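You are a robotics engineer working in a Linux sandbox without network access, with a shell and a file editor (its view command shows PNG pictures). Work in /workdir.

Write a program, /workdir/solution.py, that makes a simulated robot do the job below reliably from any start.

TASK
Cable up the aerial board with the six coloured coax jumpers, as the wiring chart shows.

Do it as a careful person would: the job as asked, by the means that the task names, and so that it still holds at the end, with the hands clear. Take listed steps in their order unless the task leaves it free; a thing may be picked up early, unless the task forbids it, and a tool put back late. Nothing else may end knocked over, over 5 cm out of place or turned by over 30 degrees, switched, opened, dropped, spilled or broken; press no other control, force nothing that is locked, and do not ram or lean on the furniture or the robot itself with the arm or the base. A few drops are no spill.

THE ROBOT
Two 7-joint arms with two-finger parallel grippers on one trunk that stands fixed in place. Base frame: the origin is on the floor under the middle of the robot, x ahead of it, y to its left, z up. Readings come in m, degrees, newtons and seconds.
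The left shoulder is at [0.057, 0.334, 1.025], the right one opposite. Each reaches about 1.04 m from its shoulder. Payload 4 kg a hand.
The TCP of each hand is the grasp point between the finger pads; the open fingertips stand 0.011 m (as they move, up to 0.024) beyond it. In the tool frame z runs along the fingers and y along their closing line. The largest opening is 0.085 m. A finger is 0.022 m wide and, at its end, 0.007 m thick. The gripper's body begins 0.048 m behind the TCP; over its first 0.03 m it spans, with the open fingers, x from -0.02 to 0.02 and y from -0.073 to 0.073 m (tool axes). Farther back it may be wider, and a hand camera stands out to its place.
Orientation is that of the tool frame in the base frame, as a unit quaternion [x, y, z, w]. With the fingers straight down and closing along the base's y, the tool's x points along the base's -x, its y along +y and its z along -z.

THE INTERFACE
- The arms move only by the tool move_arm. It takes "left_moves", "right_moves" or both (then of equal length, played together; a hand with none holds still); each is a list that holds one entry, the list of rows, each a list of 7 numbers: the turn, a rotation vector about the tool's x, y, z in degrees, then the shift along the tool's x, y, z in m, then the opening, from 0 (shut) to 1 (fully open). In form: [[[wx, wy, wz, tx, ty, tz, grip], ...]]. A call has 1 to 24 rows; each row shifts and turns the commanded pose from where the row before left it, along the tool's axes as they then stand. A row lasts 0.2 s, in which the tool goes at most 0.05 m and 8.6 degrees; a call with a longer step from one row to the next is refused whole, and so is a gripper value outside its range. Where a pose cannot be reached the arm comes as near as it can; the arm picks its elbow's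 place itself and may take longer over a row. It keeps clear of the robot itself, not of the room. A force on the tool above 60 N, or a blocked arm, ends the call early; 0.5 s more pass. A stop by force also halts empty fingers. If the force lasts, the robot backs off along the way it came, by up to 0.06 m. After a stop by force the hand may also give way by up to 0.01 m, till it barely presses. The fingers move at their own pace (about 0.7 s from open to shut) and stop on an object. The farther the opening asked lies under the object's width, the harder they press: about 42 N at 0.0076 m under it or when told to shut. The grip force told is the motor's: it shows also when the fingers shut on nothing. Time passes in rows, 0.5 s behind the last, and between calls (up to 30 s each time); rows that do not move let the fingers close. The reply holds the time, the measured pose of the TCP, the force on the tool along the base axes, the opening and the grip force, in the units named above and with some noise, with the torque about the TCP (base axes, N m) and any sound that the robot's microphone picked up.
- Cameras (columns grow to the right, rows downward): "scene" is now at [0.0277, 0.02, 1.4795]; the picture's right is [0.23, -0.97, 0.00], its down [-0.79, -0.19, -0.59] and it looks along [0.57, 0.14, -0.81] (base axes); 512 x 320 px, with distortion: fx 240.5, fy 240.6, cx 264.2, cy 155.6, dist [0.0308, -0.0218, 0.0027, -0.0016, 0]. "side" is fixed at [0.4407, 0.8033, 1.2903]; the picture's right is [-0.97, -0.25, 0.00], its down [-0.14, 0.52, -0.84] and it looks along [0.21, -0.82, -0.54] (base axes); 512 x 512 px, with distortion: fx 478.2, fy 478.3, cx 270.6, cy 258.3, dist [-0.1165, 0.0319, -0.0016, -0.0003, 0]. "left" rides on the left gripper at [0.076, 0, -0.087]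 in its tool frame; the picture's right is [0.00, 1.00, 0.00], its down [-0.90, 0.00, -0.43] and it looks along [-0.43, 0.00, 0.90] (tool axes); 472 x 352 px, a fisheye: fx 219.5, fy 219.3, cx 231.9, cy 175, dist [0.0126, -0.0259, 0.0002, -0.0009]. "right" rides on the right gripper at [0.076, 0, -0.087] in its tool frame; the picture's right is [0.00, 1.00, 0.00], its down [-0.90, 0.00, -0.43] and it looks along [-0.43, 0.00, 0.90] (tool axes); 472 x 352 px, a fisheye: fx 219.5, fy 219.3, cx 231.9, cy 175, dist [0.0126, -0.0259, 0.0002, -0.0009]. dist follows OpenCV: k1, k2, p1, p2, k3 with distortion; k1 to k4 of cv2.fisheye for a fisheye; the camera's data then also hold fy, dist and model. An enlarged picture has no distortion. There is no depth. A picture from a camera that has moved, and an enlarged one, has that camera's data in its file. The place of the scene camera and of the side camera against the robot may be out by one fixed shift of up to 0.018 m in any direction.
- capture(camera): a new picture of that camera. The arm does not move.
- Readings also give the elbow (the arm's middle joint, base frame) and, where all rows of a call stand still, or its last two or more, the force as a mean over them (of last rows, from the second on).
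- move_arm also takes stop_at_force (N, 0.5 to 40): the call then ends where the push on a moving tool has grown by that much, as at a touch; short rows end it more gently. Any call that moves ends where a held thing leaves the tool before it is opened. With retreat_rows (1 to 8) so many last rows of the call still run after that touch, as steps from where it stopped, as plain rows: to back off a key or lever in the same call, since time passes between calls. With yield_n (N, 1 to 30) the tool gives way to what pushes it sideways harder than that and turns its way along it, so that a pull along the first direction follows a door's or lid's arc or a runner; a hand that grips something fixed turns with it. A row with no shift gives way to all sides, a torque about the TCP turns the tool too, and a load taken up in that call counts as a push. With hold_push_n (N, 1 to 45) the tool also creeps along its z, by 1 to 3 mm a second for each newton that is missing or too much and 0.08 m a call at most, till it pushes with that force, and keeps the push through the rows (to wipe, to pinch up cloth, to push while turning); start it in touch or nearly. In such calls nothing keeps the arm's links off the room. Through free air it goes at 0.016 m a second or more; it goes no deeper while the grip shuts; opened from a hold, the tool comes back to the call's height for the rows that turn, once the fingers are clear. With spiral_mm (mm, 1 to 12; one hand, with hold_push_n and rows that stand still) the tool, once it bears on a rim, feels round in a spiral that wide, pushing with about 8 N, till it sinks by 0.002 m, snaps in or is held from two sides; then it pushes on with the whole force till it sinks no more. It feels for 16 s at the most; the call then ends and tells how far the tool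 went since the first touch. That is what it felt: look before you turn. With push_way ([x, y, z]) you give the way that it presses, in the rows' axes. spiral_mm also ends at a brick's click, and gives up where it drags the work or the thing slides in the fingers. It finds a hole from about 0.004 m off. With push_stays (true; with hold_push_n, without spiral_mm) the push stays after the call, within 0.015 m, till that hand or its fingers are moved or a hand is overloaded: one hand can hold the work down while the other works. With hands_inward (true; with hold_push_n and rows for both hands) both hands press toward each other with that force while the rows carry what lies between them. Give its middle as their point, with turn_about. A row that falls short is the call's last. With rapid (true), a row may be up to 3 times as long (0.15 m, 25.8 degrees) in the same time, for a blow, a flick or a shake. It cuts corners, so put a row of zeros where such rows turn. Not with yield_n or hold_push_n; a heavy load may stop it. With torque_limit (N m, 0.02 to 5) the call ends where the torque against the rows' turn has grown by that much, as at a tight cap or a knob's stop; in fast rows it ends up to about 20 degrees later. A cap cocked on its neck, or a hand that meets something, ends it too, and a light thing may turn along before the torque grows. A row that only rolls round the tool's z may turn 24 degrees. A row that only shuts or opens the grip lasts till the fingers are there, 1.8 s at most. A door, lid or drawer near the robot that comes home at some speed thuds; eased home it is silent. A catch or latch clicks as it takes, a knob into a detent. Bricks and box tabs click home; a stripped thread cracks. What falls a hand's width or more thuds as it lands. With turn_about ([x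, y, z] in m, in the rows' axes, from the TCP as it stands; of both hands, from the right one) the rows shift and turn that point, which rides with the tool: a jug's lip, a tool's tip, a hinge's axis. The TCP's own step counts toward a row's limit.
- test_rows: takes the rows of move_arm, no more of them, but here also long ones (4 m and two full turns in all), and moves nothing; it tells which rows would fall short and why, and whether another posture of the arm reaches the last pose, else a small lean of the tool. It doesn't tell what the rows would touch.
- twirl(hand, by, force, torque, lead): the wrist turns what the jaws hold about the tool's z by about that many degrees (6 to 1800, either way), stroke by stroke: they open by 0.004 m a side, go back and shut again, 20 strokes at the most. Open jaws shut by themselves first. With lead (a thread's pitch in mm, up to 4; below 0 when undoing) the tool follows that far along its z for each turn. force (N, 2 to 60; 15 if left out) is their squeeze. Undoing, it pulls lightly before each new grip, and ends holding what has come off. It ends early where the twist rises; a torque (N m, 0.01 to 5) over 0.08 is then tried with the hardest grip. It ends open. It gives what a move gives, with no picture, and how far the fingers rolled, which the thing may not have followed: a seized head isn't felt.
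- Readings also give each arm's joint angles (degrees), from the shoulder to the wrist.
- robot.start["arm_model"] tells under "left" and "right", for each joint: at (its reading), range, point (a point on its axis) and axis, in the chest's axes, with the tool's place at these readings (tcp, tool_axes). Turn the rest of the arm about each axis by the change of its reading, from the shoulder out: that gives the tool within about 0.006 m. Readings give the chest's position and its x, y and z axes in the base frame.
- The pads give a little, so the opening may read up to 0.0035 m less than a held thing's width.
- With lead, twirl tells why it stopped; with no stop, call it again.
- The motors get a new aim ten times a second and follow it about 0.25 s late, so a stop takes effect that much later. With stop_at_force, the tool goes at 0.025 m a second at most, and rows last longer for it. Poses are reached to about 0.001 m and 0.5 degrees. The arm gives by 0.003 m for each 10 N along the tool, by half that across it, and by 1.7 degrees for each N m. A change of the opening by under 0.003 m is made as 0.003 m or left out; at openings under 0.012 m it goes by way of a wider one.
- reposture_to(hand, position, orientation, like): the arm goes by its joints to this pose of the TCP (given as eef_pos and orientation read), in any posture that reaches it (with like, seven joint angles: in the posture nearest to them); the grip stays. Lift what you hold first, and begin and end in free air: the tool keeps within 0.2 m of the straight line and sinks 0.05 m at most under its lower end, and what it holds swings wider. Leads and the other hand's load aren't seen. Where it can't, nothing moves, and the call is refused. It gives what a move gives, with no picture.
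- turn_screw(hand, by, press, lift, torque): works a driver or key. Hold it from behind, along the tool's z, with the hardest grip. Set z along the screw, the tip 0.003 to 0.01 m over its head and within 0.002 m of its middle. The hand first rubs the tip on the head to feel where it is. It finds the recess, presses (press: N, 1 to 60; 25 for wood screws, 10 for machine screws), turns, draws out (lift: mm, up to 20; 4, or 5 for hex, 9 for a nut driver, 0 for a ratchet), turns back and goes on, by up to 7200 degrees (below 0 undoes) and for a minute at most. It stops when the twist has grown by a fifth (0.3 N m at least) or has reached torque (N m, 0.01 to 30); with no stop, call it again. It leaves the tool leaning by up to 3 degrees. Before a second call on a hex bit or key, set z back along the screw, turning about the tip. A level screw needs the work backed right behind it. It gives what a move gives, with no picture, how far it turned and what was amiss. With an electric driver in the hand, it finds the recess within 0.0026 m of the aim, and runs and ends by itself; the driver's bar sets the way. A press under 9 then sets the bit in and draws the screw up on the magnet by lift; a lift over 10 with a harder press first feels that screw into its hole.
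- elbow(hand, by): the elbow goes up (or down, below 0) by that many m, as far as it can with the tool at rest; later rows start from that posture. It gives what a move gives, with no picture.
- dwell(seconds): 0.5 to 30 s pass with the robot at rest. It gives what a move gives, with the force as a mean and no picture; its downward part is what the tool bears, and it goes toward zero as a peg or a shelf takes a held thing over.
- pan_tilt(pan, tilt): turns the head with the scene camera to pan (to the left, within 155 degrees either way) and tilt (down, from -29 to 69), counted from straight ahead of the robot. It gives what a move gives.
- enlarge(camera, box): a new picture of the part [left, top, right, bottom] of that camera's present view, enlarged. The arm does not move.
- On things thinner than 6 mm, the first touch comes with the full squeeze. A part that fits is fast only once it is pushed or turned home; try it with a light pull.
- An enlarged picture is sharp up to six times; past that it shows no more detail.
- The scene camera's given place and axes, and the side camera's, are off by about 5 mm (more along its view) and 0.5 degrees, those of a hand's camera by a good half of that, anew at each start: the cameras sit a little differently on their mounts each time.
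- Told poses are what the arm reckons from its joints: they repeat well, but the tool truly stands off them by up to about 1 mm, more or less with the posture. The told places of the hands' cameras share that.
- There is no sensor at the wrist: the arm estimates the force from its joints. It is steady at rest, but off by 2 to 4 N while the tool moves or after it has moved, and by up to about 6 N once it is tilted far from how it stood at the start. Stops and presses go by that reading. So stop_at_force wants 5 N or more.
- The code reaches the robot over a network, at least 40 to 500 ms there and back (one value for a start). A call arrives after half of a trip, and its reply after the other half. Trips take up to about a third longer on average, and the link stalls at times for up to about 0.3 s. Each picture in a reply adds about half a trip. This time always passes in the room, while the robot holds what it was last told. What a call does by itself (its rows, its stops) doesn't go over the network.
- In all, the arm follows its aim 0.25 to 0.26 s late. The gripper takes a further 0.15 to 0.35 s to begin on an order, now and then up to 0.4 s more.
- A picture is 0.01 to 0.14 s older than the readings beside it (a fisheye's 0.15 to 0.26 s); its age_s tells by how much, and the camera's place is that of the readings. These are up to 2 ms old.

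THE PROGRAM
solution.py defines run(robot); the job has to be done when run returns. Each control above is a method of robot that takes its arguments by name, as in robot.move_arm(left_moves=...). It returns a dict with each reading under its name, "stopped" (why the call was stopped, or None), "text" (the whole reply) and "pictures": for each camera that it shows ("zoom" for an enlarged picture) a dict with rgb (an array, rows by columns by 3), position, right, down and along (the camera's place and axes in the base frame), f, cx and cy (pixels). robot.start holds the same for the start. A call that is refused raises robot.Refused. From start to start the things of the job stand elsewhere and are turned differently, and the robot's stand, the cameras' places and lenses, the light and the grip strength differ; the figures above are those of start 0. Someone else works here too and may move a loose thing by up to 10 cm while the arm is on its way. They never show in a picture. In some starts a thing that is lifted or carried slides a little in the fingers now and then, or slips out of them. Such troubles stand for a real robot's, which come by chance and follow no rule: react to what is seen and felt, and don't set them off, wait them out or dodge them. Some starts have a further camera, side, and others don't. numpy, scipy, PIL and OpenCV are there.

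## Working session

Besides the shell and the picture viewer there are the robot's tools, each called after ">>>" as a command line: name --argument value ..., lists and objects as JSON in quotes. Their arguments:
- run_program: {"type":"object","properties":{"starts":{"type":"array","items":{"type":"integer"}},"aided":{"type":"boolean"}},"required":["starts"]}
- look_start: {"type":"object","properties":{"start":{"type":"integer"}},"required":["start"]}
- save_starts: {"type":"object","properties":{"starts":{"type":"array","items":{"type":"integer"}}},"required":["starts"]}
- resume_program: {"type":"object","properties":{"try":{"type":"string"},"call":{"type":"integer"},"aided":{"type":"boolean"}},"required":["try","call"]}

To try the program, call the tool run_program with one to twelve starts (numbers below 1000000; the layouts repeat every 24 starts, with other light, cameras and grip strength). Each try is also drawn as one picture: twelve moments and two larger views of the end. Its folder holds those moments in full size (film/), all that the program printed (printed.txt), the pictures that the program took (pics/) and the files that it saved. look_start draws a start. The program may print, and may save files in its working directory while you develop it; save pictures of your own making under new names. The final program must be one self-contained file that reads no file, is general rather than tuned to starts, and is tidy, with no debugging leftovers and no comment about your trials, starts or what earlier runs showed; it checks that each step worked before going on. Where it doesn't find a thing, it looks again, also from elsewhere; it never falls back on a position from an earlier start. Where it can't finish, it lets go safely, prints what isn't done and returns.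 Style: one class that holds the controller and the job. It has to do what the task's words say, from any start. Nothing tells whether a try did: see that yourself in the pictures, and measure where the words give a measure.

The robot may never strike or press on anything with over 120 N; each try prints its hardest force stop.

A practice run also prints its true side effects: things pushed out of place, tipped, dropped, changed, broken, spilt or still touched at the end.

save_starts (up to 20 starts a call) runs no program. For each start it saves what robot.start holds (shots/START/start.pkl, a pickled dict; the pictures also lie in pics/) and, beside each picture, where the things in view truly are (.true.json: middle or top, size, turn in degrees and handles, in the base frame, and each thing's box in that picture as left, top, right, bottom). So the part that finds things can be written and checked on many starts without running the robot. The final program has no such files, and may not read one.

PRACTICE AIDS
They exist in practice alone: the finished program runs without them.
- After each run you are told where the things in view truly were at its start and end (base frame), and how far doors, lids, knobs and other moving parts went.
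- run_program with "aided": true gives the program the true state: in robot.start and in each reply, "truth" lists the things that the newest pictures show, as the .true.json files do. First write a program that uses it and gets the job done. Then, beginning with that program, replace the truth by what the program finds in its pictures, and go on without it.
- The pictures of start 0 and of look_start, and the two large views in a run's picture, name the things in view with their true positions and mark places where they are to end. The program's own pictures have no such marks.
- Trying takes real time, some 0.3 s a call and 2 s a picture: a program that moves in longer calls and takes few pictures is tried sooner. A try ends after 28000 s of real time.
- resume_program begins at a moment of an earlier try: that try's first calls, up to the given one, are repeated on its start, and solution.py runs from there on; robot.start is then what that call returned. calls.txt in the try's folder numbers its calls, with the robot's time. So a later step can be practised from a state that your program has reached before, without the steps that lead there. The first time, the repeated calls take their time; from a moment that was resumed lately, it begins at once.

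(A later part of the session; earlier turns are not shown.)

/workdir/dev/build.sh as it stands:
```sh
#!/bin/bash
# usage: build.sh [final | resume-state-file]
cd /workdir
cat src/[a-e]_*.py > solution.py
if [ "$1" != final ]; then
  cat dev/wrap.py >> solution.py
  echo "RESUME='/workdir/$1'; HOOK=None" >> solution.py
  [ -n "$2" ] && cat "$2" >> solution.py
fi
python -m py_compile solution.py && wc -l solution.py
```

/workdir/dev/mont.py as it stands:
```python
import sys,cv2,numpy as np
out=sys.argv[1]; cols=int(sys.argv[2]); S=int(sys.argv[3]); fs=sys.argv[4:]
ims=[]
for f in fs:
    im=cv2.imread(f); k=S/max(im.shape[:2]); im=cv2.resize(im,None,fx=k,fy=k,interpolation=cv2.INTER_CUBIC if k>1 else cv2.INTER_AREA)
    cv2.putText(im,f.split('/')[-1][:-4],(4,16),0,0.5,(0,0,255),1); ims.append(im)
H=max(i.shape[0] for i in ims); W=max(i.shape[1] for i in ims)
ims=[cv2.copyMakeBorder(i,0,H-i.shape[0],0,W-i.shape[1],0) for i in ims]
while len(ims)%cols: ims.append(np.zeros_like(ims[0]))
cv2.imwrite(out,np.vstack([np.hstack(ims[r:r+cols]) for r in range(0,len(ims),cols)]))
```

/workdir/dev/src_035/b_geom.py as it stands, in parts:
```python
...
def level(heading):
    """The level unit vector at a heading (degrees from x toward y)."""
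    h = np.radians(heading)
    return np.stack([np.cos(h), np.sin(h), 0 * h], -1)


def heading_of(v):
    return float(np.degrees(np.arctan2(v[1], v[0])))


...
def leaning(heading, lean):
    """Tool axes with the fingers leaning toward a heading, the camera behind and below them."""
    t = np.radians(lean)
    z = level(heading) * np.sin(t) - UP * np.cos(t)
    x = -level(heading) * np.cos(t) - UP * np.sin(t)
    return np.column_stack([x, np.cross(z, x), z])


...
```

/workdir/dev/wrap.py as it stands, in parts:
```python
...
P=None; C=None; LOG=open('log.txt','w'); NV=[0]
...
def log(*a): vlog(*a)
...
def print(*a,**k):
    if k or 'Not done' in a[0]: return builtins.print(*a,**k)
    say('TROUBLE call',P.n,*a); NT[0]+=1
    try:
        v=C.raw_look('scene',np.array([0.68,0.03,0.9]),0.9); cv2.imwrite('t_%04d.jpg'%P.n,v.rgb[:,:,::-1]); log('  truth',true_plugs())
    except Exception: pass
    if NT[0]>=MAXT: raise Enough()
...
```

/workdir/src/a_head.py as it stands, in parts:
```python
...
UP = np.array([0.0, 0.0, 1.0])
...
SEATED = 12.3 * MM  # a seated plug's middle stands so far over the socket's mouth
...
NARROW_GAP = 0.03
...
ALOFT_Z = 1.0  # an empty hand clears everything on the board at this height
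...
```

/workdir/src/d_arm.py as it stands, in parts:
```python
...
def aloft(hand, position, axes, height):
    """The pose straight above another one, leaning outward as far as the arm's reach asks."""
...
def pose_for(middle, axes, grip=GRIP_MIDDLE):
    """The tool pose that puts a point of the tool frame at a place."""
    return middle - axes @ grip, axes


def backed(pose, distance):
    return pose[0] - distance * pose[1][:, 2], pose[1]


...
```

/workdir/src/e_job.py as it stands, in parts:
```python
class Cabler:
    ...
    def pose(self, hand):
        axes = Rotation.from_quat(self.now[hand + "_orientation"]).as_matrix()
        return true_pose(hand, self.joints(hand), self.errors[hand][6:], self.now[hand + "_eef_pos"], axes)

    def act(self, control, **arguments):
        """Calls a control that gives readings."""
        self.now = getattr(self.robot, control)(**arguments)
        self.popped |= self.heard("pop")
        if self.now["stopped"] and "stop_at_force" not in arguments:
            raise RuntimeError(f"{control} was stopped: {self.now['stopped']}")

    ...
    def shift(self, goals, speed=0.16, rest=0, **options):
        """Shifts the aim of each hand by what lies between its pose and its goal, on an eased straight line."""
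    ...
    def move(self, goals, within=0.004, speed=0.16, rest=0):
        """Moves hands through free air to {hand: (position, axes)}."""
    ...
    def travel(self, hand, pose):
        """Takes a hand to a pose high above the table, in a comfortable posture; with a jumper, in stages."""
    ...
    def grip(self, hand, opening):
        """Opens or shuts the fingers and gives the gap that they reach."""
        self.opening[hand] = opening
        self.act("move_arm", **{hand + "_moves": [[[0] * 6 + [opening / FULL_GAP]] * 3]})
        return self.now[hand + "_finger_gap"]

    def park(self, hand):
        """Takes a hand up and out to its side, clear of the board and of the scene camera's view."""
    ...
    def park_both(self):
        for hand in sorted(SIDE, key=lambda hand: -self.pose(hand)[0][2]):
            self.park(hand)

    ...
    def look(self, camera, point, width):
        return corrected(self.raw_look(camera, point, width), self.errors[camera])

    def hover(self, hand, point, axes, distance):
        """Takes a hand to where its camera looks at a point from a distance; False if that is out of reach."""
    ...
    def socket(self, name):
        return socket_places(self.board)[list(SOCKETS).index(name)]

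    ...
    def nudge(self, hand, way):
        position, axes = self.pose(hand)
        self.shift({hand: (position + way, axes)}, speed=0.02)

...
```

View /workdir/v/m.png

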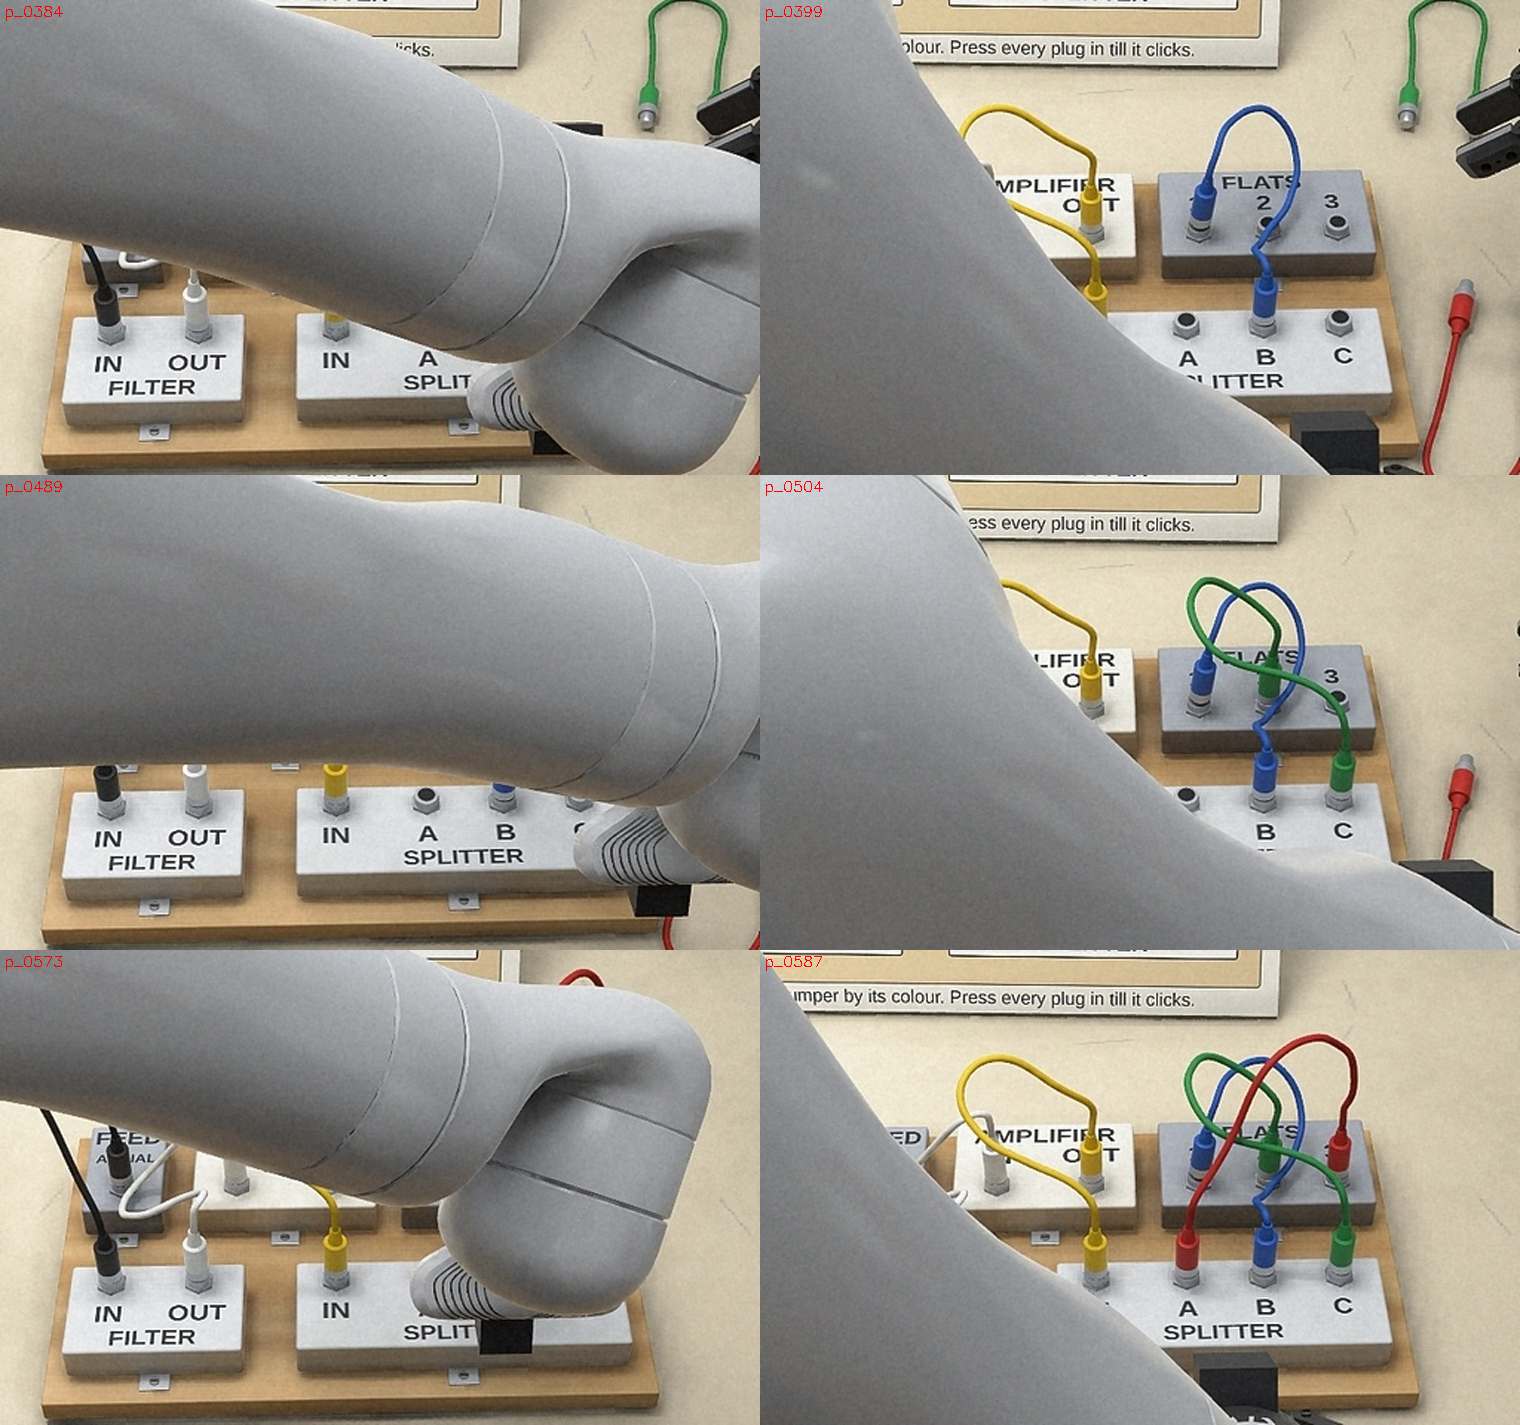

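```bash
cd /workdir; awk '$1>=366 && $1<=384' runs/047_start63/log.txt | grep -v "reposture" | cut -c1-150; cat > dev/t_seat.py <<'EOF'
import re,sys,glob,numpy as np,collections
cnt=collections.Counter()
for f in sorted(sum((glob.glob(f'/workdir/runs/{r}_start*/log.txt') for r in sys.argv[1:]),[])):
    last=[]
    for l in open(f):
        w=l.split()
        if len(w)<3: continue
        if w[2]=='nudge': last.append(l.strip())
        if w[2]=='seated' and 'None' not in l:
            v=re.findall(r'\[([^\]]*)\]',l); z=float(v[1].split(',')[2]); t=int(l.split(']),')[1].strip(' )\n')); cnt[(z,t)]+=1
            if z>0.8035 or t>3: print(f.split('/')[-2],w[0],' '.join(w[3:6]),z,t,'|',' | '.join(x.split(']',1)[1] for x in last[-2:]))
print(sorted(cnt.items()))
EOF
python dev/t_seat.py 03[2-5] 04[237]
```

```text
366 627    move left 6 [0.5778, -0.0871, 1.0193] [ 42.  37. -25.  84.  72.  59.  81.] [1.2, 2.4, 1.2] 0.0135
366 627    move right 6 [0.6986, -0.0651, 0.9985] [ -2.  48. -12.  63. -44.  64. -85.] [1.9, 0.9, -0.1] 0.014
367 629    move left 8 [0.578, -0.0884, 0.9197] [ 44.  44. -20.  90.  82.  53.  65.] [2.8, 0.0, 2.3] 0.0135
367 629    move right 8 [0.6997, -0.0648, 0.8783] [ -4.  57. -14.  69. -47.  54. -73.] [0.1, 0.9, 0.3] 0.014
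367 629 plug_in right FLATS 1
368 630    move right 3 [0.6991, -0.0647, 0.8787] [ -4.  57. -14.  69. -47.  54. -73.] [0.6, 0.6, 0.0] 0.014
370 632    move right 5 [0.6992, -0.0648, 0.8434] [ -4.  60. -14.  70. -48.  51. -70.] [-0.5, 0.4, 2.4] 0.014
371 632   held right [ 3.9  0.2 19.6] ang 49.0 True score 0.38 tilt 0 terr [ 0.4 -0.8 -2.9] tilt 2
372 633    move right 2 [0.6995, -0.0644, 0.8334] [ -4.  61. -15.  70. -49.  50. -68.] [-1.2, 0.8, 4.2] 0.014
373 634    move right 1 [0.6984, -0.0636, 0.8309] [ -4.  61. -15.  70. -48.  50. -68.] [-0.5, 0.6, 3.5] 0.014
374 635    move right 1 [0.6992, -0.0638, 0.8313] [ -4.  61. -14.  70. -48.  50. -69.] [-0.5, 0.2, 3.4] 0.014
374 635   probe right mouth [0.  0.2] [-0.5, 0.2, 3.4]
375 636    move right 4 [0.6995, -0.0637, 0.8261] [ -4.  62. -15.  70. -48.  50. -68.] [-6.0, -1.9, 14.1] 0.014
375 636    nudge [  0.    0.  -12.5] h 7.5 [-6.0, -1.9, 14.1] off 0.3 -0.2 
376 637    move right 2 [0.6989, -0.0642, 0.8243] [ -4.  62. -15.  71. -49.  49. -67.] [-1.7, 0.3, 16.1] 0.014
376 637    nudge [-2.8 -1.4 -5. ] h 5.8 [-1.7, 0.3, 16.1] off -0.2 0.1 
377 638   ! move_arm None |  | ['heard: snap']
377 638    move right 3 [0.6986, -0.0643, 0.8191] [ -5.  62. -16.  71. -50.  48. -65.] [-1.0, 0.1, 23.2] 0.014
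377 638    nudge [ -2.4  -0.7 -11. ] h 0.7 [-1.0, 0.1, 23.2] off -0.2 0.3 snap
378 640    move right 5 [0.6991, -0.0639, 0.8195] [ -4.  62. -14.  70. -48.  49. -68.] [-1.5, 0.7, 0.1] 0.014
378 640    nudge [ 4.7  1.6 18.8] h 0.8 [-1.5, 0.7, 0.1] off -0.1 0.1 
378 640   pressed (True, True)
379 642    move right 3 [0.6992, -0.0632, 0.8233] [ -4.  62. -14.  70. -48.  50. -68.] [-1.0, 1.2, 2.5] 0.0292
380 645    move right 2 [0.6933, -0.109, 0.8599] [ -8.  57. -14.  72. -47.  54. -68.] [2.3, 2.9, -0.4] 0.0305
381 647   ! move_arm stopped in row 2 (right hand): the force on the tool changed by as much as was asked; the commanded pose now lies on the row's li
381 647    move right 4 [0.6843, -0.1373, 0.8613] [-11.  57. -14.  73. -46.  57. -66.] [1.1, 3.6, -0.2] 0.03
382 650    move right 2 [0.6877, -0.1196, 0.8959] [ -8.  54. -13.  72. -46.  58. -71.] [1.3, 1.7, 0.3] 0.0305
383 654    move right 4 [0.6765, -0.2179, 0.8954] [-17.  54. -12.  72. -44.  65. -65.] [1.3, 1.8, -0.3] 0.0305
384 654   seated FLATS 1 right BA [ 0.7015 -0.0529  0.7914] true (array([ 0.702, -0.053,  0.805]), 7)
384 654 == step blue {'left': True, 'right': None} 7
384 654 plug_in left SPLITTER B
033_start2 131 FILTER OUT right 0.803 4 |  h 1.2 [-3.6, -0.8, 16.9] off -1.1 -0.2 snap |  h 1.3 [-2.3, 0.4, -5.5] off -0.6 -0.1
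034_start3 307 SPLITTER IN left 0.803 5 |  h 0.2 [-1.6, 2.8, 20.9] off 0.7 0.1 snap |  h 0.4 [2.0, 0.9, 0.0] off 1.0 0.2
034_start4 112 FEED AERIAL left 0.804 0 |  h 0.3 [0.5, -2.7, 21.3] off -1.1 0.3 snap |  h 1.0 [-0.1, -3.2, -1.6] off -1.0 0.0
034_start6 410 SPLITTER B left 0.803 5 |  h -0.3 [-2.0, -2.1, 26.7] off 0.4 -0.1 snap |  h -0.1 [0.2, -4.9, 1.2] off 0.9 -0.4
035_start18 111 FEED AERIAL left 0.804 1 |  h 0.2 [2.2, -2.0, 21.1] off 0.4 -0.1 snap |  h 1.2 [2.8, -4.2, -0.3] off 0.6 -0.2
035_start18 149 FILTER IN right 0.804 4 |  h 0.4 [-1.1, 1.0, 13.9] off -5.0 -0.1 snap |  h 0.6 [0.9, -0.1, -3.4] off -4.9 0.1
035_start18 235 AMPLIFIER IN right 0.804 0 |  h 0.8 [-0.6, -0.5, 14.2] off -0.8 -0.3 snap |  h 1.3 [1.2, 0.0, -3.4] off -0.8 -0.1
035_start18 296 AMPLIFIER IN right 0.804 1 |  h 0.5 [0.2, -2.2, 14.0] off -2.5 -0.5 snap |  h 1.0 [-0.1, 0.5, -3.6] off -2.2 -0.6
035_start18 383 AMPLIFIER OUT right 0.804 1 |  h 0.5 [-0.5, -1.2, 15.0] off -0.2 0.4 snap |  h 1.3 [0.6, -0.8, -4.6] off -0.0 0.8
035_start19 112 FEED AERIAL left 0.804 1 |  h 0.4 [1.5, -0.9, 20.5] off -1.0 -0.2 snap |  h 1.6 [1.9, -3.8, -3.4] off -0.8 -0.5
035_start19 217 AMPLIFIER IN right 0.804 1 |  h 0.3 [-3.4, -1.0, 20.8] off -1.7 -0.8 snap |  h 1.0 [-1.9, 0.7, 2.0] off -1.6 -0.8
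035_start19 232 FILTER OUT left 0.804 2 |  h 0.6 [0.5, -0.9, 20.7] off -0.8 0.3 snap |  h 1.0 [3.4, -1.4, -3.5] off -0.5 0.1
035_start19 299 AMPLIFIER OUT right 0.804 1 |  h 0.7 [-1.6, 1.0, 21.7] off -0.4 -0.5 snap |  h 1.1 [-1.9, 1.6, 0.7] off -0.2 -0.4
042_start26 126 FILTER IN right 0.804 5 |  h 0.6 [-3.5, -0.3, 20.5] off 0.2 -0.9 snap |  h 0.9 [-0.8, 1.2, -5.4] off 0.6 -0.4
042_start29 571 SPLITTER A left 0.804 1 |  h 0.8 [-4.1, 2.2, 9.0] off -0.7 0.0 snap |  h 0.6 [0.9, 0.2, -3.4] off -0.6 -0.0
043_start34 238 FILTER OUT left 0.803 4 |  h 0.9 [-4.7, 1.0, 20.5] off -1.1 -0.1 snap |  h 1.2 [-0.5, 0.9, -5.6] off -0.4 -0.1
043_start39 387 FLATS 1 right 0.804 6 |  h 1.0 [-1.8, 3.7, 22.8] off -0.3 0.8 snap |  h 1.1 [-2.0, 0.0, -2.4] off 0.2 0.3
043_start40 382 FLATS 1 right 0.803 4 |  h 0.5 [-2.9, 0.0, 21.1] off -0.9 0.2 snap |  h 0.6 [1.0, 2.7, -0.7] off -0.2 -0.0
043_start46 112 FEED AERIAL left 0.804 2 |  h -0.0 [3.6, -0.9, 21.2] off 0.2 -0.2 snap |  h 0.9 [0.4, -1.2, -0.8] off 0.7 -0.5
043_start46 194 AMPLIFIER IN right 0.804 1 |  h 0.9 [0.7, 0.3, 15.0] off -0.3 -0.7 snap |  h 1.1 [1.1, -0.1, -2.7] off -0.3 -0.7
043_start46 277 AMPLIFIER OUT right 0.804 0 |  h 0.5 [2.3, 1.0, 16.4] off 0.3 -0.1 snap |  h 1.0 [3.2, 1.2, -0.8] off 0.4 -0.1
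043_start47 110 FEED AERIAL left 0.804 3 |  h 0.5 [0.8, 0.5, 20.6] off 0.4 0.2 snap |  h 1.1 [1.8, 0.3, -3.0] off 0.5 0.3
047_start52 137 FEED AERIAL left 0.804 0 |  h -0.2 [0.7, -1.2, 22.6] off -0.5 0.5 snap |  h 0.5 [1.1, -1.4, 0.6] off -0.0 0.2
047_start56 592 FLATS 3 right 0.803 4 |  h 1.0 [1.3, -2.5, 21.9] off 1.2 -0.0 snap |  h 1.2 [2.4, -0.7, -2.6] off 1.4 -0.2
047_start58 226 FILTER OUT left 0.803 4 |  h 0.9 [-3.2, -2.4, 22.2] off 0.4 0.2 snap |  h 1.3 [-0.9, -1.6, -5.3] off 0.9 0.1
047_start63 384 FLATS 1 right 0.805 7 |  h 0.7 [-1.0, 0.1, 23.2] off -0.2 0.3 snap |  h 0.8 [-1.5, 0.7, 0.1] off -0.1 0.1
047_start71 112 FEED AERIAL left 0.804 1 |  h 0.6 [2.4, 0.1, 21.1] off 0.1 0.0 snap |  h 1.2 [3.4, 0.8, 0.9] off 0.4 0.1
047_start71 434 FLATS 1 right 0.803 5 |  h 0.1 [0.8, -2.7, 19.6] off -0.2 0.0 snap |  h 0.1 [2.0, -0.5, -3.3] off 0.1 -0.1
[((0.803, 0), 67), ((0.803, 1), 189), ((0.803, 2), 86), ((0.803, 3), 24), ((0.803, 4), 5), ((0.803, 5), 3), ((0.804, 0), 4), ((0.804, 1), 9), ((0.804, 2), 2), ((0.804, 3), 1), ((0.804, 4), 1), ((0.804, 5), 1), ((0.804, 6), 1), ((0.805, 7), 1)]
```

```bash
cd /workdir; cat > /tmp/hook.py <<'EOF'
def HOOK(C):
    C.colour='blue'; name='FLATS 1'; hand='right'
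    def tr():
        rep=P.enlarge(camera='scene',box=[200,80,330,160]); log('  T',rep['text'][-200:].replace('\n',' | '),[k for k in rep if k not in('pictures','text','truth')][:30] if P.n<592 else '')
        log('  true',[(t['centre'],t.get('tilt')) for t in P.truth if t['name']=='blue coax plug'])
    tr()
    C.park_both()
    plug=Record(middle=C.socket(name)+SEATED*UP,axis=-UP)
    for h,ax in (('right',leaning(20,55)),('left',leaning(-30,50))):
        C.hover(h,plug.middle,ax,0.25); v=C.look(h,plug.middle,0.09); cv2.imwrite('q_%s.jpg'%h,v.rgb[:,:,::-1]); C.park(h)
    tr()
    hand='left'; pose=pose_for(plug.middle+0.003*UP,leaning(-10,25)); C.grip(hand,0.024)
    C.travel(hand,aloft(hand,*backed(pose,0.06),ALOFT_Z)); C.move({hand:backed(pose,0.06)},speed=0.08); C.move({hand:pose},0.003,speed=0.03)
    log('gap',C.grip(hand,0)); C.act('dwell',seconds=0.5); log(C.now['left_force'],C.now.get('heard'))
    for k in range(8):
        C.nudge(hand,0.002*UP); log('  pull',C.pose(hand)[0],C.now['left_force'],C.now.get('heard'))
    tr()
EOF
dev/build.sh runs/047_start63/s_0384.pkl /tmp/hook.py
```

```text
1579 solution.py
```

>>> resume_program --try "047_start63" --call 399 --aided true

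```text
start 63: the program ran to its end; ended at 746 s after 34 calls; force stops 0; side effects: blue jumper a is still touched; picture: runs/048_start63/film.png
truly, at the start (base frame, m): black coax jumper middle [0.603, 0.249, 0.743]; black coax plug middle [0.688, 0.276, 0.747], turned -64.0 degrees; black coax plug middle [0.69, 0.228, 0.747], turned 90.0 degrees; white coax jumper middle [0.873, -0.021, 0.743]; white coax plug middle [0.858, -0.11, 0.747], turned -34.0 degrees; white coax plug middle [0.815, -0.088, 0.747], turned 155.0 degrees; yellow coax jumper middle [0.845, 0.277, 0.743]; yellow coax plug middle [0.756, 0.273, 0.747], turned -106.0 degrees; yellow coax plug middle [0.767, 0.32, 0.747], turned -105.0 degrees; red coax jumper middle [0.58, -0.217, 0.743]; red coax plug middle [0.669, -0.22, 0.747], turned -106.0 degrees; red coax plug middle [0.655, -0.265, 0.747], turned -106.0 degrees; blue coax jumper middle [0.833, -0.017, 0.744]; blue coax plug middle [0.819, 0.033, 0.747], turned -142.0 degrees; blue coax plug middle [0.856, 0.063, 0.747], turned -137.0 degrees; green coax jumper middle [0.943, -0.251, 0.743]
truly, at the end (base frame, m): black coax jumper middle [0.661, 0.169, 0.882]; black coax plug middle [0.697, 0.149, 0.803], turned 136.0 degrees; black coax plug middle [0.618, 0.147, 0.803], turned 138.0 degrees; white coax jumper middle [0.667, 0.111, 0.822]; white coax plug middle [0.699, 0.077, 0.803], turned -156.0 degrees; white coax plug middle [0.62, 0.095, 0.803], turned -139.0 degrees; yellow coax jumper middle [0.636, 0.027, 0.874]; yellow coax plug middle [0.62, 0.012, 0.804], turned -147.0 degrees; yellow coax plug middle [0.7, 0.017, 0.803], turned -115.0 degrees; red coax jumper middle [0.58, -0.217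, 0.743]; red coax plug middle [0.669, -0.22, 0.747], turned -106.0 degrees; red coax plug middle [0.655, -0.265, 0.747], turned -106.0 degrees; blue coax jumper middle [0.706, -0.086, 0.834]; blue coax plug middle [0.703, -0.051, 0.821], turned 71.0 degrees; blue coax plug middle [0.624, -0.087, 0.803], turned 167.0 degrees; green coax jumper middle [0.943, -0.251, 0.743]
end: calls 418 clock 745.7 seated 7
```

```bash
cd /workdir; grep -v "   move\|reposture" runs/048_start63/log.txt | cut -c1-420; python dev/mont.py v/m.png 2 500 runs/048_start63/q_*.jpg
```

```text
385 676   T 3.95 times; it has an f, cx and cy of its own ['stopped', '3.95 times; it has an f, cx and cy of its own']
385 676   true [([0.702, -0.053, 0.806], 6), ([0.624, -0.087, 0.803], 3)]
403 726   T 3.95 times; it has an f, cx and cy of its own ['stopped', '3.95 times; it has an f, cx and cy of its own']
403 726   true [([0.702, -0.053, 0.806], 6), ([0.624, -0.087, 0.803], 3)]
408 738 gap 0.014
409 739 [1.6, 2.0, 2.1] None
410 740   pull [ 0.697  -0.0526  0.8272] [1.7, 2.3, 0.3] None
411 741   pull [ 0.6971 -0.0526  0.8273] [2.1, 2.0, -3.8] None
412 742   pull [ 0.6971 -0.0523  0.8288] [-0.8, 2.7, -2.8] None
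413 742   ! move_arm None |  | ['heard: pop']
413 742   pull [ 0.697  -0.0524  0.8342] [-1.0, 2.5, 1.5] pop
414 743   pull [ 0.6973 -0.0524  0.8363] [-0.2, 2.1, 1.7] None
415 744   pull [ 0.6973 -0.0526  0.8386] [0.2, 1.4, 2.5] None
416 745   pull [ 0.6976 -0.0527  0.8406] [0.6, 0.3, 1.6] None
417 746   pull [ 0.6977 -0.0526  0.8426] [1.4, 1.3, 2.0] None
418 746   T 3.95 times; it has an f, cx and cy of its own ['stopped', '3.95 times; it has an f, cx and cy of its own']
418 746   true [([0.703, -0.051, 0.821], 3), ([0.624, -0.087, 0.803], 3)]
418 746 end: calls 418 clock 745.7 seated 7
```

View /workdir/v/m.png

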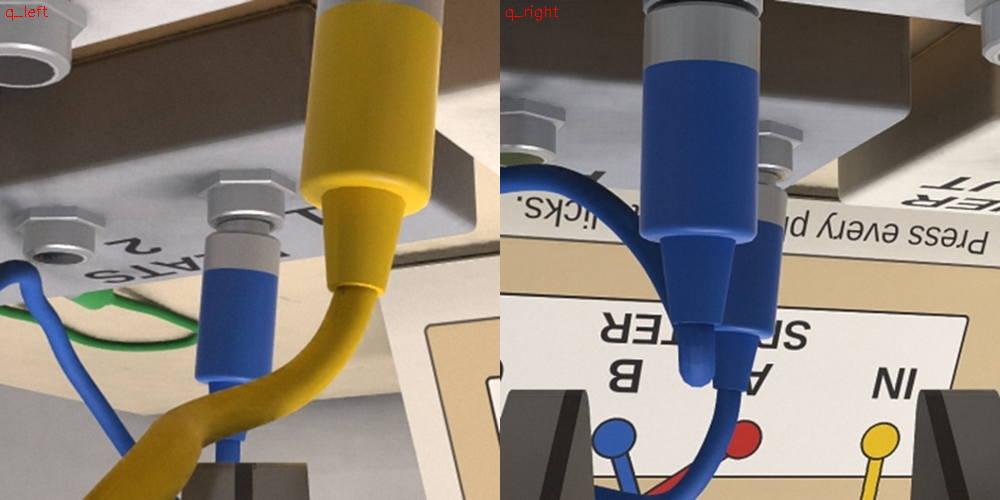

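```bash
cd /workdir; for f in runs/04[237]_start*/log.txt runs/03[45]_start*/log.txt; do awk -v f=$f '$3=="pressed"{n=0;s=""} /force on the tool changed/{n++; s=s" "$1} $3=="seated" && n>0 {print f, $4,$5,$6, s, $(NF-1), $NF; n=0}' $f; done | sed 's/runs.//;s/.log.txt//'; cat > /tmp/hook.py <<'EOF'
def HOOK(C):
    def snap(tag):
        p=C.socket('FLATS 1')+[0,-0.03,0.06]
        v=C.look('left',p,0.3); cv2.imwrite('q_%04d_l.jpg'%P.n,v.rgb[::-1,::-1,::-1])
        v=C.look('scene',p,0.3); cv2.imwrite('r_%04d_s.jpg'%P.n,v.rgb[:,:,::-1])
        v=P.capture(camera='side')['pictures']['side'] if 0 else None
        log('  true',tag,C.pose('right')[0],C.now['right_force'],[(t['centre'],t.get('tilt')) for t in P.truth if t['name']=='blue coax plug'])
    snap('open'); C.opening['right']=NARROW_GAP; h='right'
    C.shift({h:backed(C.pose(h),0.03)},stop_at_force=10); snap('b30')
    C.shift({h:backed(C.pose(h),0.03)},stop_at_force=10); snap('b60')
    for k in range(3):
        p,a=C.pose(h); C.shift({h:(p-0.012*level(heading_of(a[:,2])),a)},stop_at_force=7); snap('l')
EOF
dev/build.sh runs/047_start63/s_0384.pkl /tmp/hook.py
```

```text
043_start39 FLATS 1 right  384 0.804]), 6)
047_start63 FLATS 1 right  381 0.805]), 7)
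1574 solution.py
```

>>> resume_program --try "047_start63" --call 379 --aided true

```text
start 63: the program ran to its end; ended at 651 s after 17 calls; force stops 0; side effects: blue jumper b is still touched; blue jumper is still touched; picture: runs/049_start63/film.png
truly, at the start (base frame, m): black coax jumper middle [0.603, 0.249, 0.743]; black coax plug middle [0.688, 0.276, 0.747], turned -64.0 degrees; black coax plug middle [0.69, 0.228, 0.747], turned 90.0 degrees; white coax jumper middle [0.873, -0.021, 0.743]; white coax plug middle [0.858, -0.11, 0.747], turned -34.0 degrees; white coax plug middle [0.815, -0.088, 0.747], turned 155.0 degrees; yellow coax jumper middle [0.845, 0.277, 0.743]; yellow coax plug middle [0.756, 0.273, 0.747], turned -106.0 degrees; yellow coax plug middle [0.767, 0.32, 0.747], turned -105.0 degrees; red coax jumper middle [0.58, -0.217, 0.743]; red coax plug middle [0.669, -0.22, 0.747], turned -106.0 degrees; red coax plug middle [0.655, -0.265, 0.747], turned -106.0 degrees; blue coax jumper middle [0.833, -0.017, 0.744]; blue coax plug middle [0.819, 0.033, 0.747], turned -142.0 degrees; blue coax plug middle [0.856, 0.063, 0.747], turned -137.0 degrees; green coax jumper middle [0.943, -0.251, 0.743]
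truly, at the end (base frame, m): black coax jumper middle [0.661, 0.169, 0.882]; black coax plug middle [0.697, 0.149, 0.803], turned 136.0 degrees; black coax plug middle [0.618, 0.147, 0.803], turned 138.0 degrees; white coax jumper middle [0.667, 0.111, 0.822]; white coax plug middle [0.699, 0.077, 0.803], turned -156.0 degrees; white coax plug middle [0.62, 0.095, 0.803], turned -139.0 degrees; yellow coax jumper middle [0.662, 0.046, 0.871]; yellow coax plug middle [0.621, 0.013, 0.803], turned -147.0 degrees; yellow coax plug middle [0.7, 0.017, 0.803], turned -115.0 degrees; red coax jumper middle [0.58, -0.217, 0.743]; red coax plug middle [0.669, -0.22, 0.747], turned -106.0 degrees; red coax plug middle [0.655, -0.265, 0.747], turned -106.0 degrees; blue coax jumper middle [0.664, -0.117, 0.867]; blue coax plug middle [0.702, -0.056, 0.804], turned 72.0 degrees; blue coax plug middle [0.589, -0.087, 0.902], turned 167.0 degrees; green coax jumper middle [0.943, -0.251, 0.743]
end: calls 401 clock 650.4 seated 7
```

```bash
cd /workdir; grep -v "   move\|reposture" runs/049_start63/log.txt | cut -c1-200; python dev/mont.py v/m.png 3 480 runs/049_start63/q_*.jpg
```

```text
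386 642   true open [ 0.6999 -0.0642  0.8243] [-1.0, 1.2, 2.5] [([0.703, -0.052, 0.803], 5), ([0.589, -0.087, 0.901], 4)]
389 644   true b30 [ 0.6967 -0.088   0.8414] [0.6, 3.3, -0.5] [([0.703, -0.052, 0.804], 6), ([0.589, -0.087, 0.902], 4)]
392 646   true b60 [ 0.693  -0.1093  0.8611] [0.9, 3.2, -1.0] [([0.703, -0.053, 0.804], 6), ([0.589, -0.087, 0.902], 4)]
395 648   true l [ 0.6908 -0.1206  0.8612] [1.2, 2.5, 0.1] [([0.702, -0.054, 0.804], 9), ([0.589, -0.087, 0.902], 4)]
398 649   true l [ 0.6882 -0.131   0.8606] [0.2, 5.6, 0.5] [([0.702, -0.055, 0.804], 13), ([0.589, -0.087, 0.902], 4)]
401 650   true l [ 0.686  -0.1393  0.8617] [-0.5, 9.5, 0.8] [([0.702, -0.056, 0.804], 17), ([0.589, -0.087, 0.902], 4)]
401 650 end: calls 401 clock 650.4 seated 7
```

View /workdir/v/m.png

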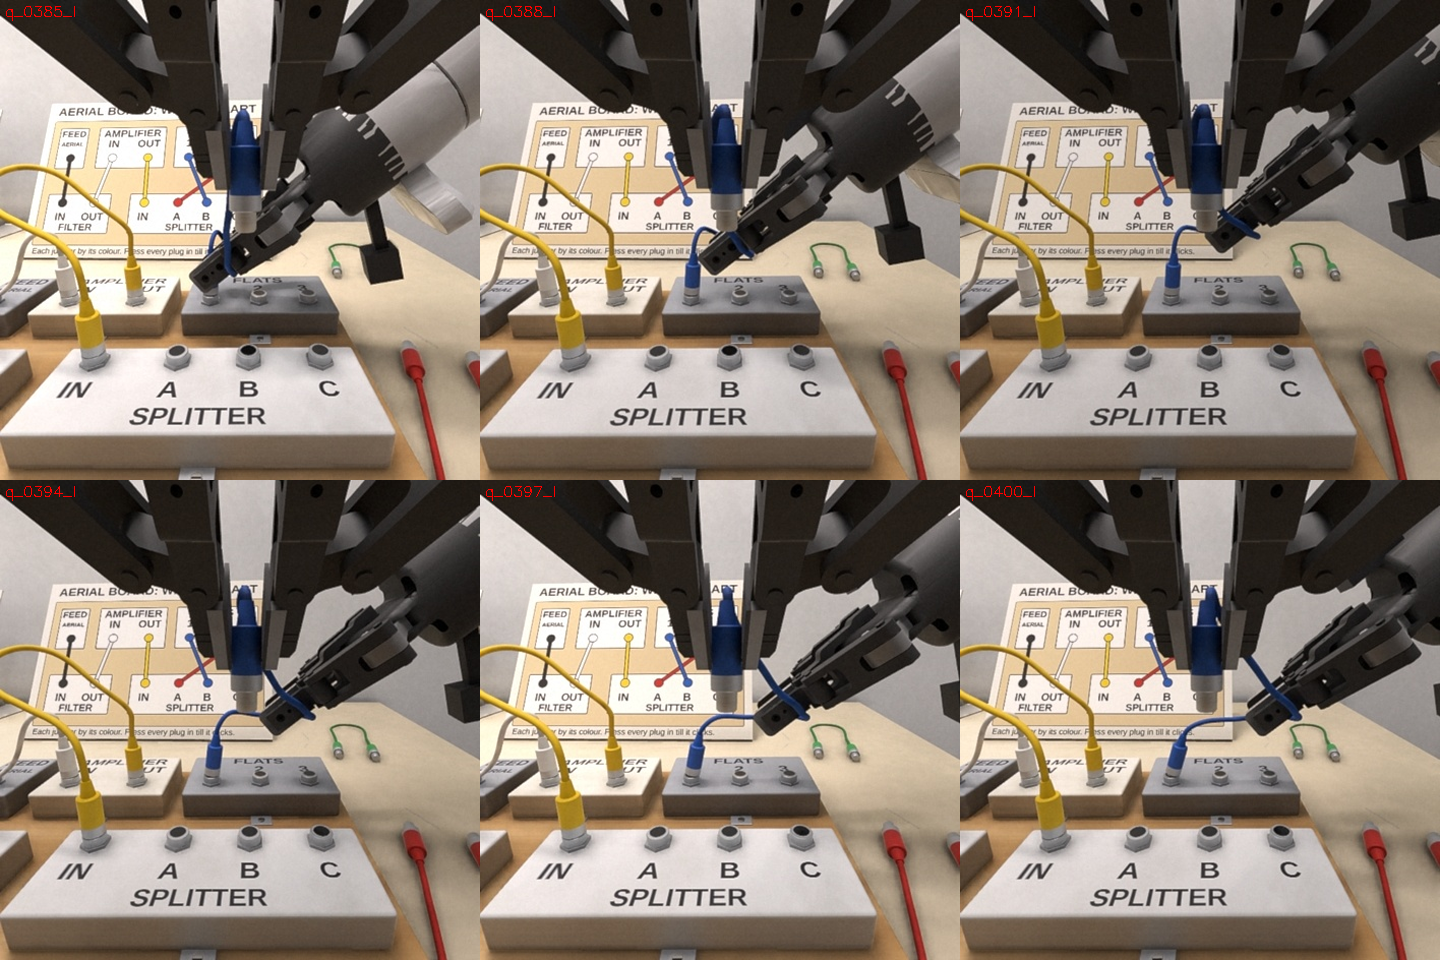

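```bash
cd /workdir; wc -l src/*; cat src/a_head.py src/b_geom.py
```

```text
   67 src/a_head.py
   45 src/b_geom.py
  359 src/c_vision.py
  167 src/d_arm.py
  794 src/e_job.py
 1432 total
"""Cables up the aerial board with the six coloured coax jumpers.

A jumper is picked off the table by one plug and passed from hand to hand in the air, until each
hand holds one plug upright in a firm grip. Then the plugs are pressed into their sockets.
"""
import itertools
from types import SimpleNamespace as Record

import cv2
import numpy as np
from scipy.optimize import least_squares
from scipy.spatial.transform import Rotation

MM = 0.001
UP = np.array([0.0, 0.0, 1.0])
SIDE = {"left": 1, "right": -1}
OTHER = {"left": "right", "right": "left"}

TABLE_Z = 0.740
SOCKET_HEIGHT = 0.0507
# Socket mouths in the board's frame (mm; x to the back, y to the left).
SOCKETS = {
    "FEED AERIAL": (79, 134), "AMPLIFIER IN": (79, 62), "AMPLIFIER OUT": (79, 2),
    "FLATS 1": (79, -66), "FLATS 2": (79, -110), "FLATS 3": (79, -154),
    "FILTER IN": (0, 134), "FILTER OUT": (0, 82), "SPLITTER IN": (0, 0),
    "SPLITTER A": (0, -54), "SPLITTER B": (0, -100), "SPLITTER C": (0, -146),
}
# The wiring chart: back socket, front socket, and the hand that plugs the back one. The order runs
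# from left to right, so that this hand always has a free side to lean over.
WIRING = {
    "black": ("FEED AERIAL", "FILTER IN", "left"),
    "white": ("AMPLIFIER IN", "FILTER OUT", "right"),
    "yellow": ("AMPLIFIER OUT", "SPLITTER IN", "right"),
    "blue": ("FLATS 1", "SPLITTER B", "right"),
    "green": ("FLATS 2", "SPLITTER C", "right"),
    "red": ("FLATS 3", "SPLITTER A", "right"),
}

# A plug along its axis, from its middle toward the tip (mm).
PIN_END, COLLAR_END, BODY_END, BODY_START, SLEEVE_START = 22.0, 13.0, 6.5, -13.2, -23.3
PIN_R, BODY_R, SLEEVE_R, SLEEVE_END_R = 4.6, 6.88, 4.3, 2.9
PLUG_WIDTH, CABLE_WIDTH = 2 * BODY_R * MM, 0.005
ARC_POINTS = 36  # so many points of a plug's outline lie on its cross edges
SEATED = 12.3 * MM  # a seated plug's middle stands so far over the socket's mouth
# How far the aim is lowered in each stage of a press, and how near its seat the plug must then be for the next.
PRESS_STAGES = ((0.0125, 0.009), (0.005, 0.0077), (0.011, 0.006), (0.004, 0.005), (0.004, 0.0))
# Between the fingers, a plug seems to point so many degrees more toward the camera than it does. It also seems
# nearer, by an amount (m) that goes with its angle to the fingers.
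HELD_SLANT = 4.5
HELD_DEPTH = ((47, 57), (0.0017, 0.004))
SHADED = {"white": "grey"}  # how a colour looks on a plug that stands upright
LEAST_FIT = {"white": 0.39, "black": 0.36, "blue": 0.25, "green": 0.25, "red": 0.25, "yellow": 0.25}

UPPER_ARM, FOREARM, HAND = 0.4208, 0.3144, 0.3095
FULL_GAP = 0.085
WIDE_GAP = 0.06
NARROW_GAP = 0.03
PAD_END = 0.0245  # the fingertips stand so far beyond the TCP when they are shut on a plug
# The grip for plugging, in the tool frame: the plug lies across the pads' corner at 45 degrees.
GRIP_MIDDLE = np.array([0.0045, 0.0, 0.02])
GRIP_AXIS = np.array([1.0, 0.0, 1.0]) / np.sqrt(2)
HALF_TURN = np.diag([-1.0, -1.0, 1.0])  # rolls the tool so that its camera changes sides

GENTLE = 7.0  # a pull of so many newtons neither draws a plug nor shifts the board
STATION = np.array([0.63, 0.0, 0.98])  # where a plug hangs when it is handed over
ALOFT_Z = 1.0  # an empty hand clears everything on the board at this height
CARRY_Z = 1.18  # and a hanging jumper at this one


# ---------------------------------------------------------------- geometry

def unit(v):
    v = np.asarray(v, float)
    return v / (np.linalg.norm(v, axis=-1, keepdims=True) + 1e-12)


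def level(heading):
    """The level unit vector at a heading (degrees from x toward y)."""
    h = np.radians(heading)
    return np.stack([np.cos(h), np.sin(h), 0 * h], -1)


def heading_of(v):
    return float(np.degrees(np.arctan2(v[1], v[0])))


def turn(axis, degrees):
    return Rotation.from_rotvec(unit(axis) * np.radians(degrees)).as_matrix()


def angle(a, b):
    return float(np.degrees(np.arccos(np.clip(unit(a) @ unit(b), -1, 1))))


def across(v):
    """Two unit vectors square to v and to each other."""
    a = unit(np.cross(v, UP if abs(unit(v)[2]) < 0.9 else [1.0, 0, 0]))
    return a, np.cross(unit(v), a)


def leaning(heading, lean):
    """Tool axes with the fingers leaning toward a heading, the camera behind and below them."""
    t = np.radians(lean)
    z = level(heading) * np.sin(t) - UP * np.cos(t)
    x = -level(heading) * np.cos(t) - UP * np.sin(t)
    return np.column_stack([x, np.cross(z, x), z])


def socket_places(board):
    """The twelve mouths for a board at (x, y, z, heading)."""
    flat = np.column_stack([list(SOCKETS.values()), np.zeros(len(SOCKETS))]) * MM
    return board[:3] + flat @ turn(UP, board[3]).T
```

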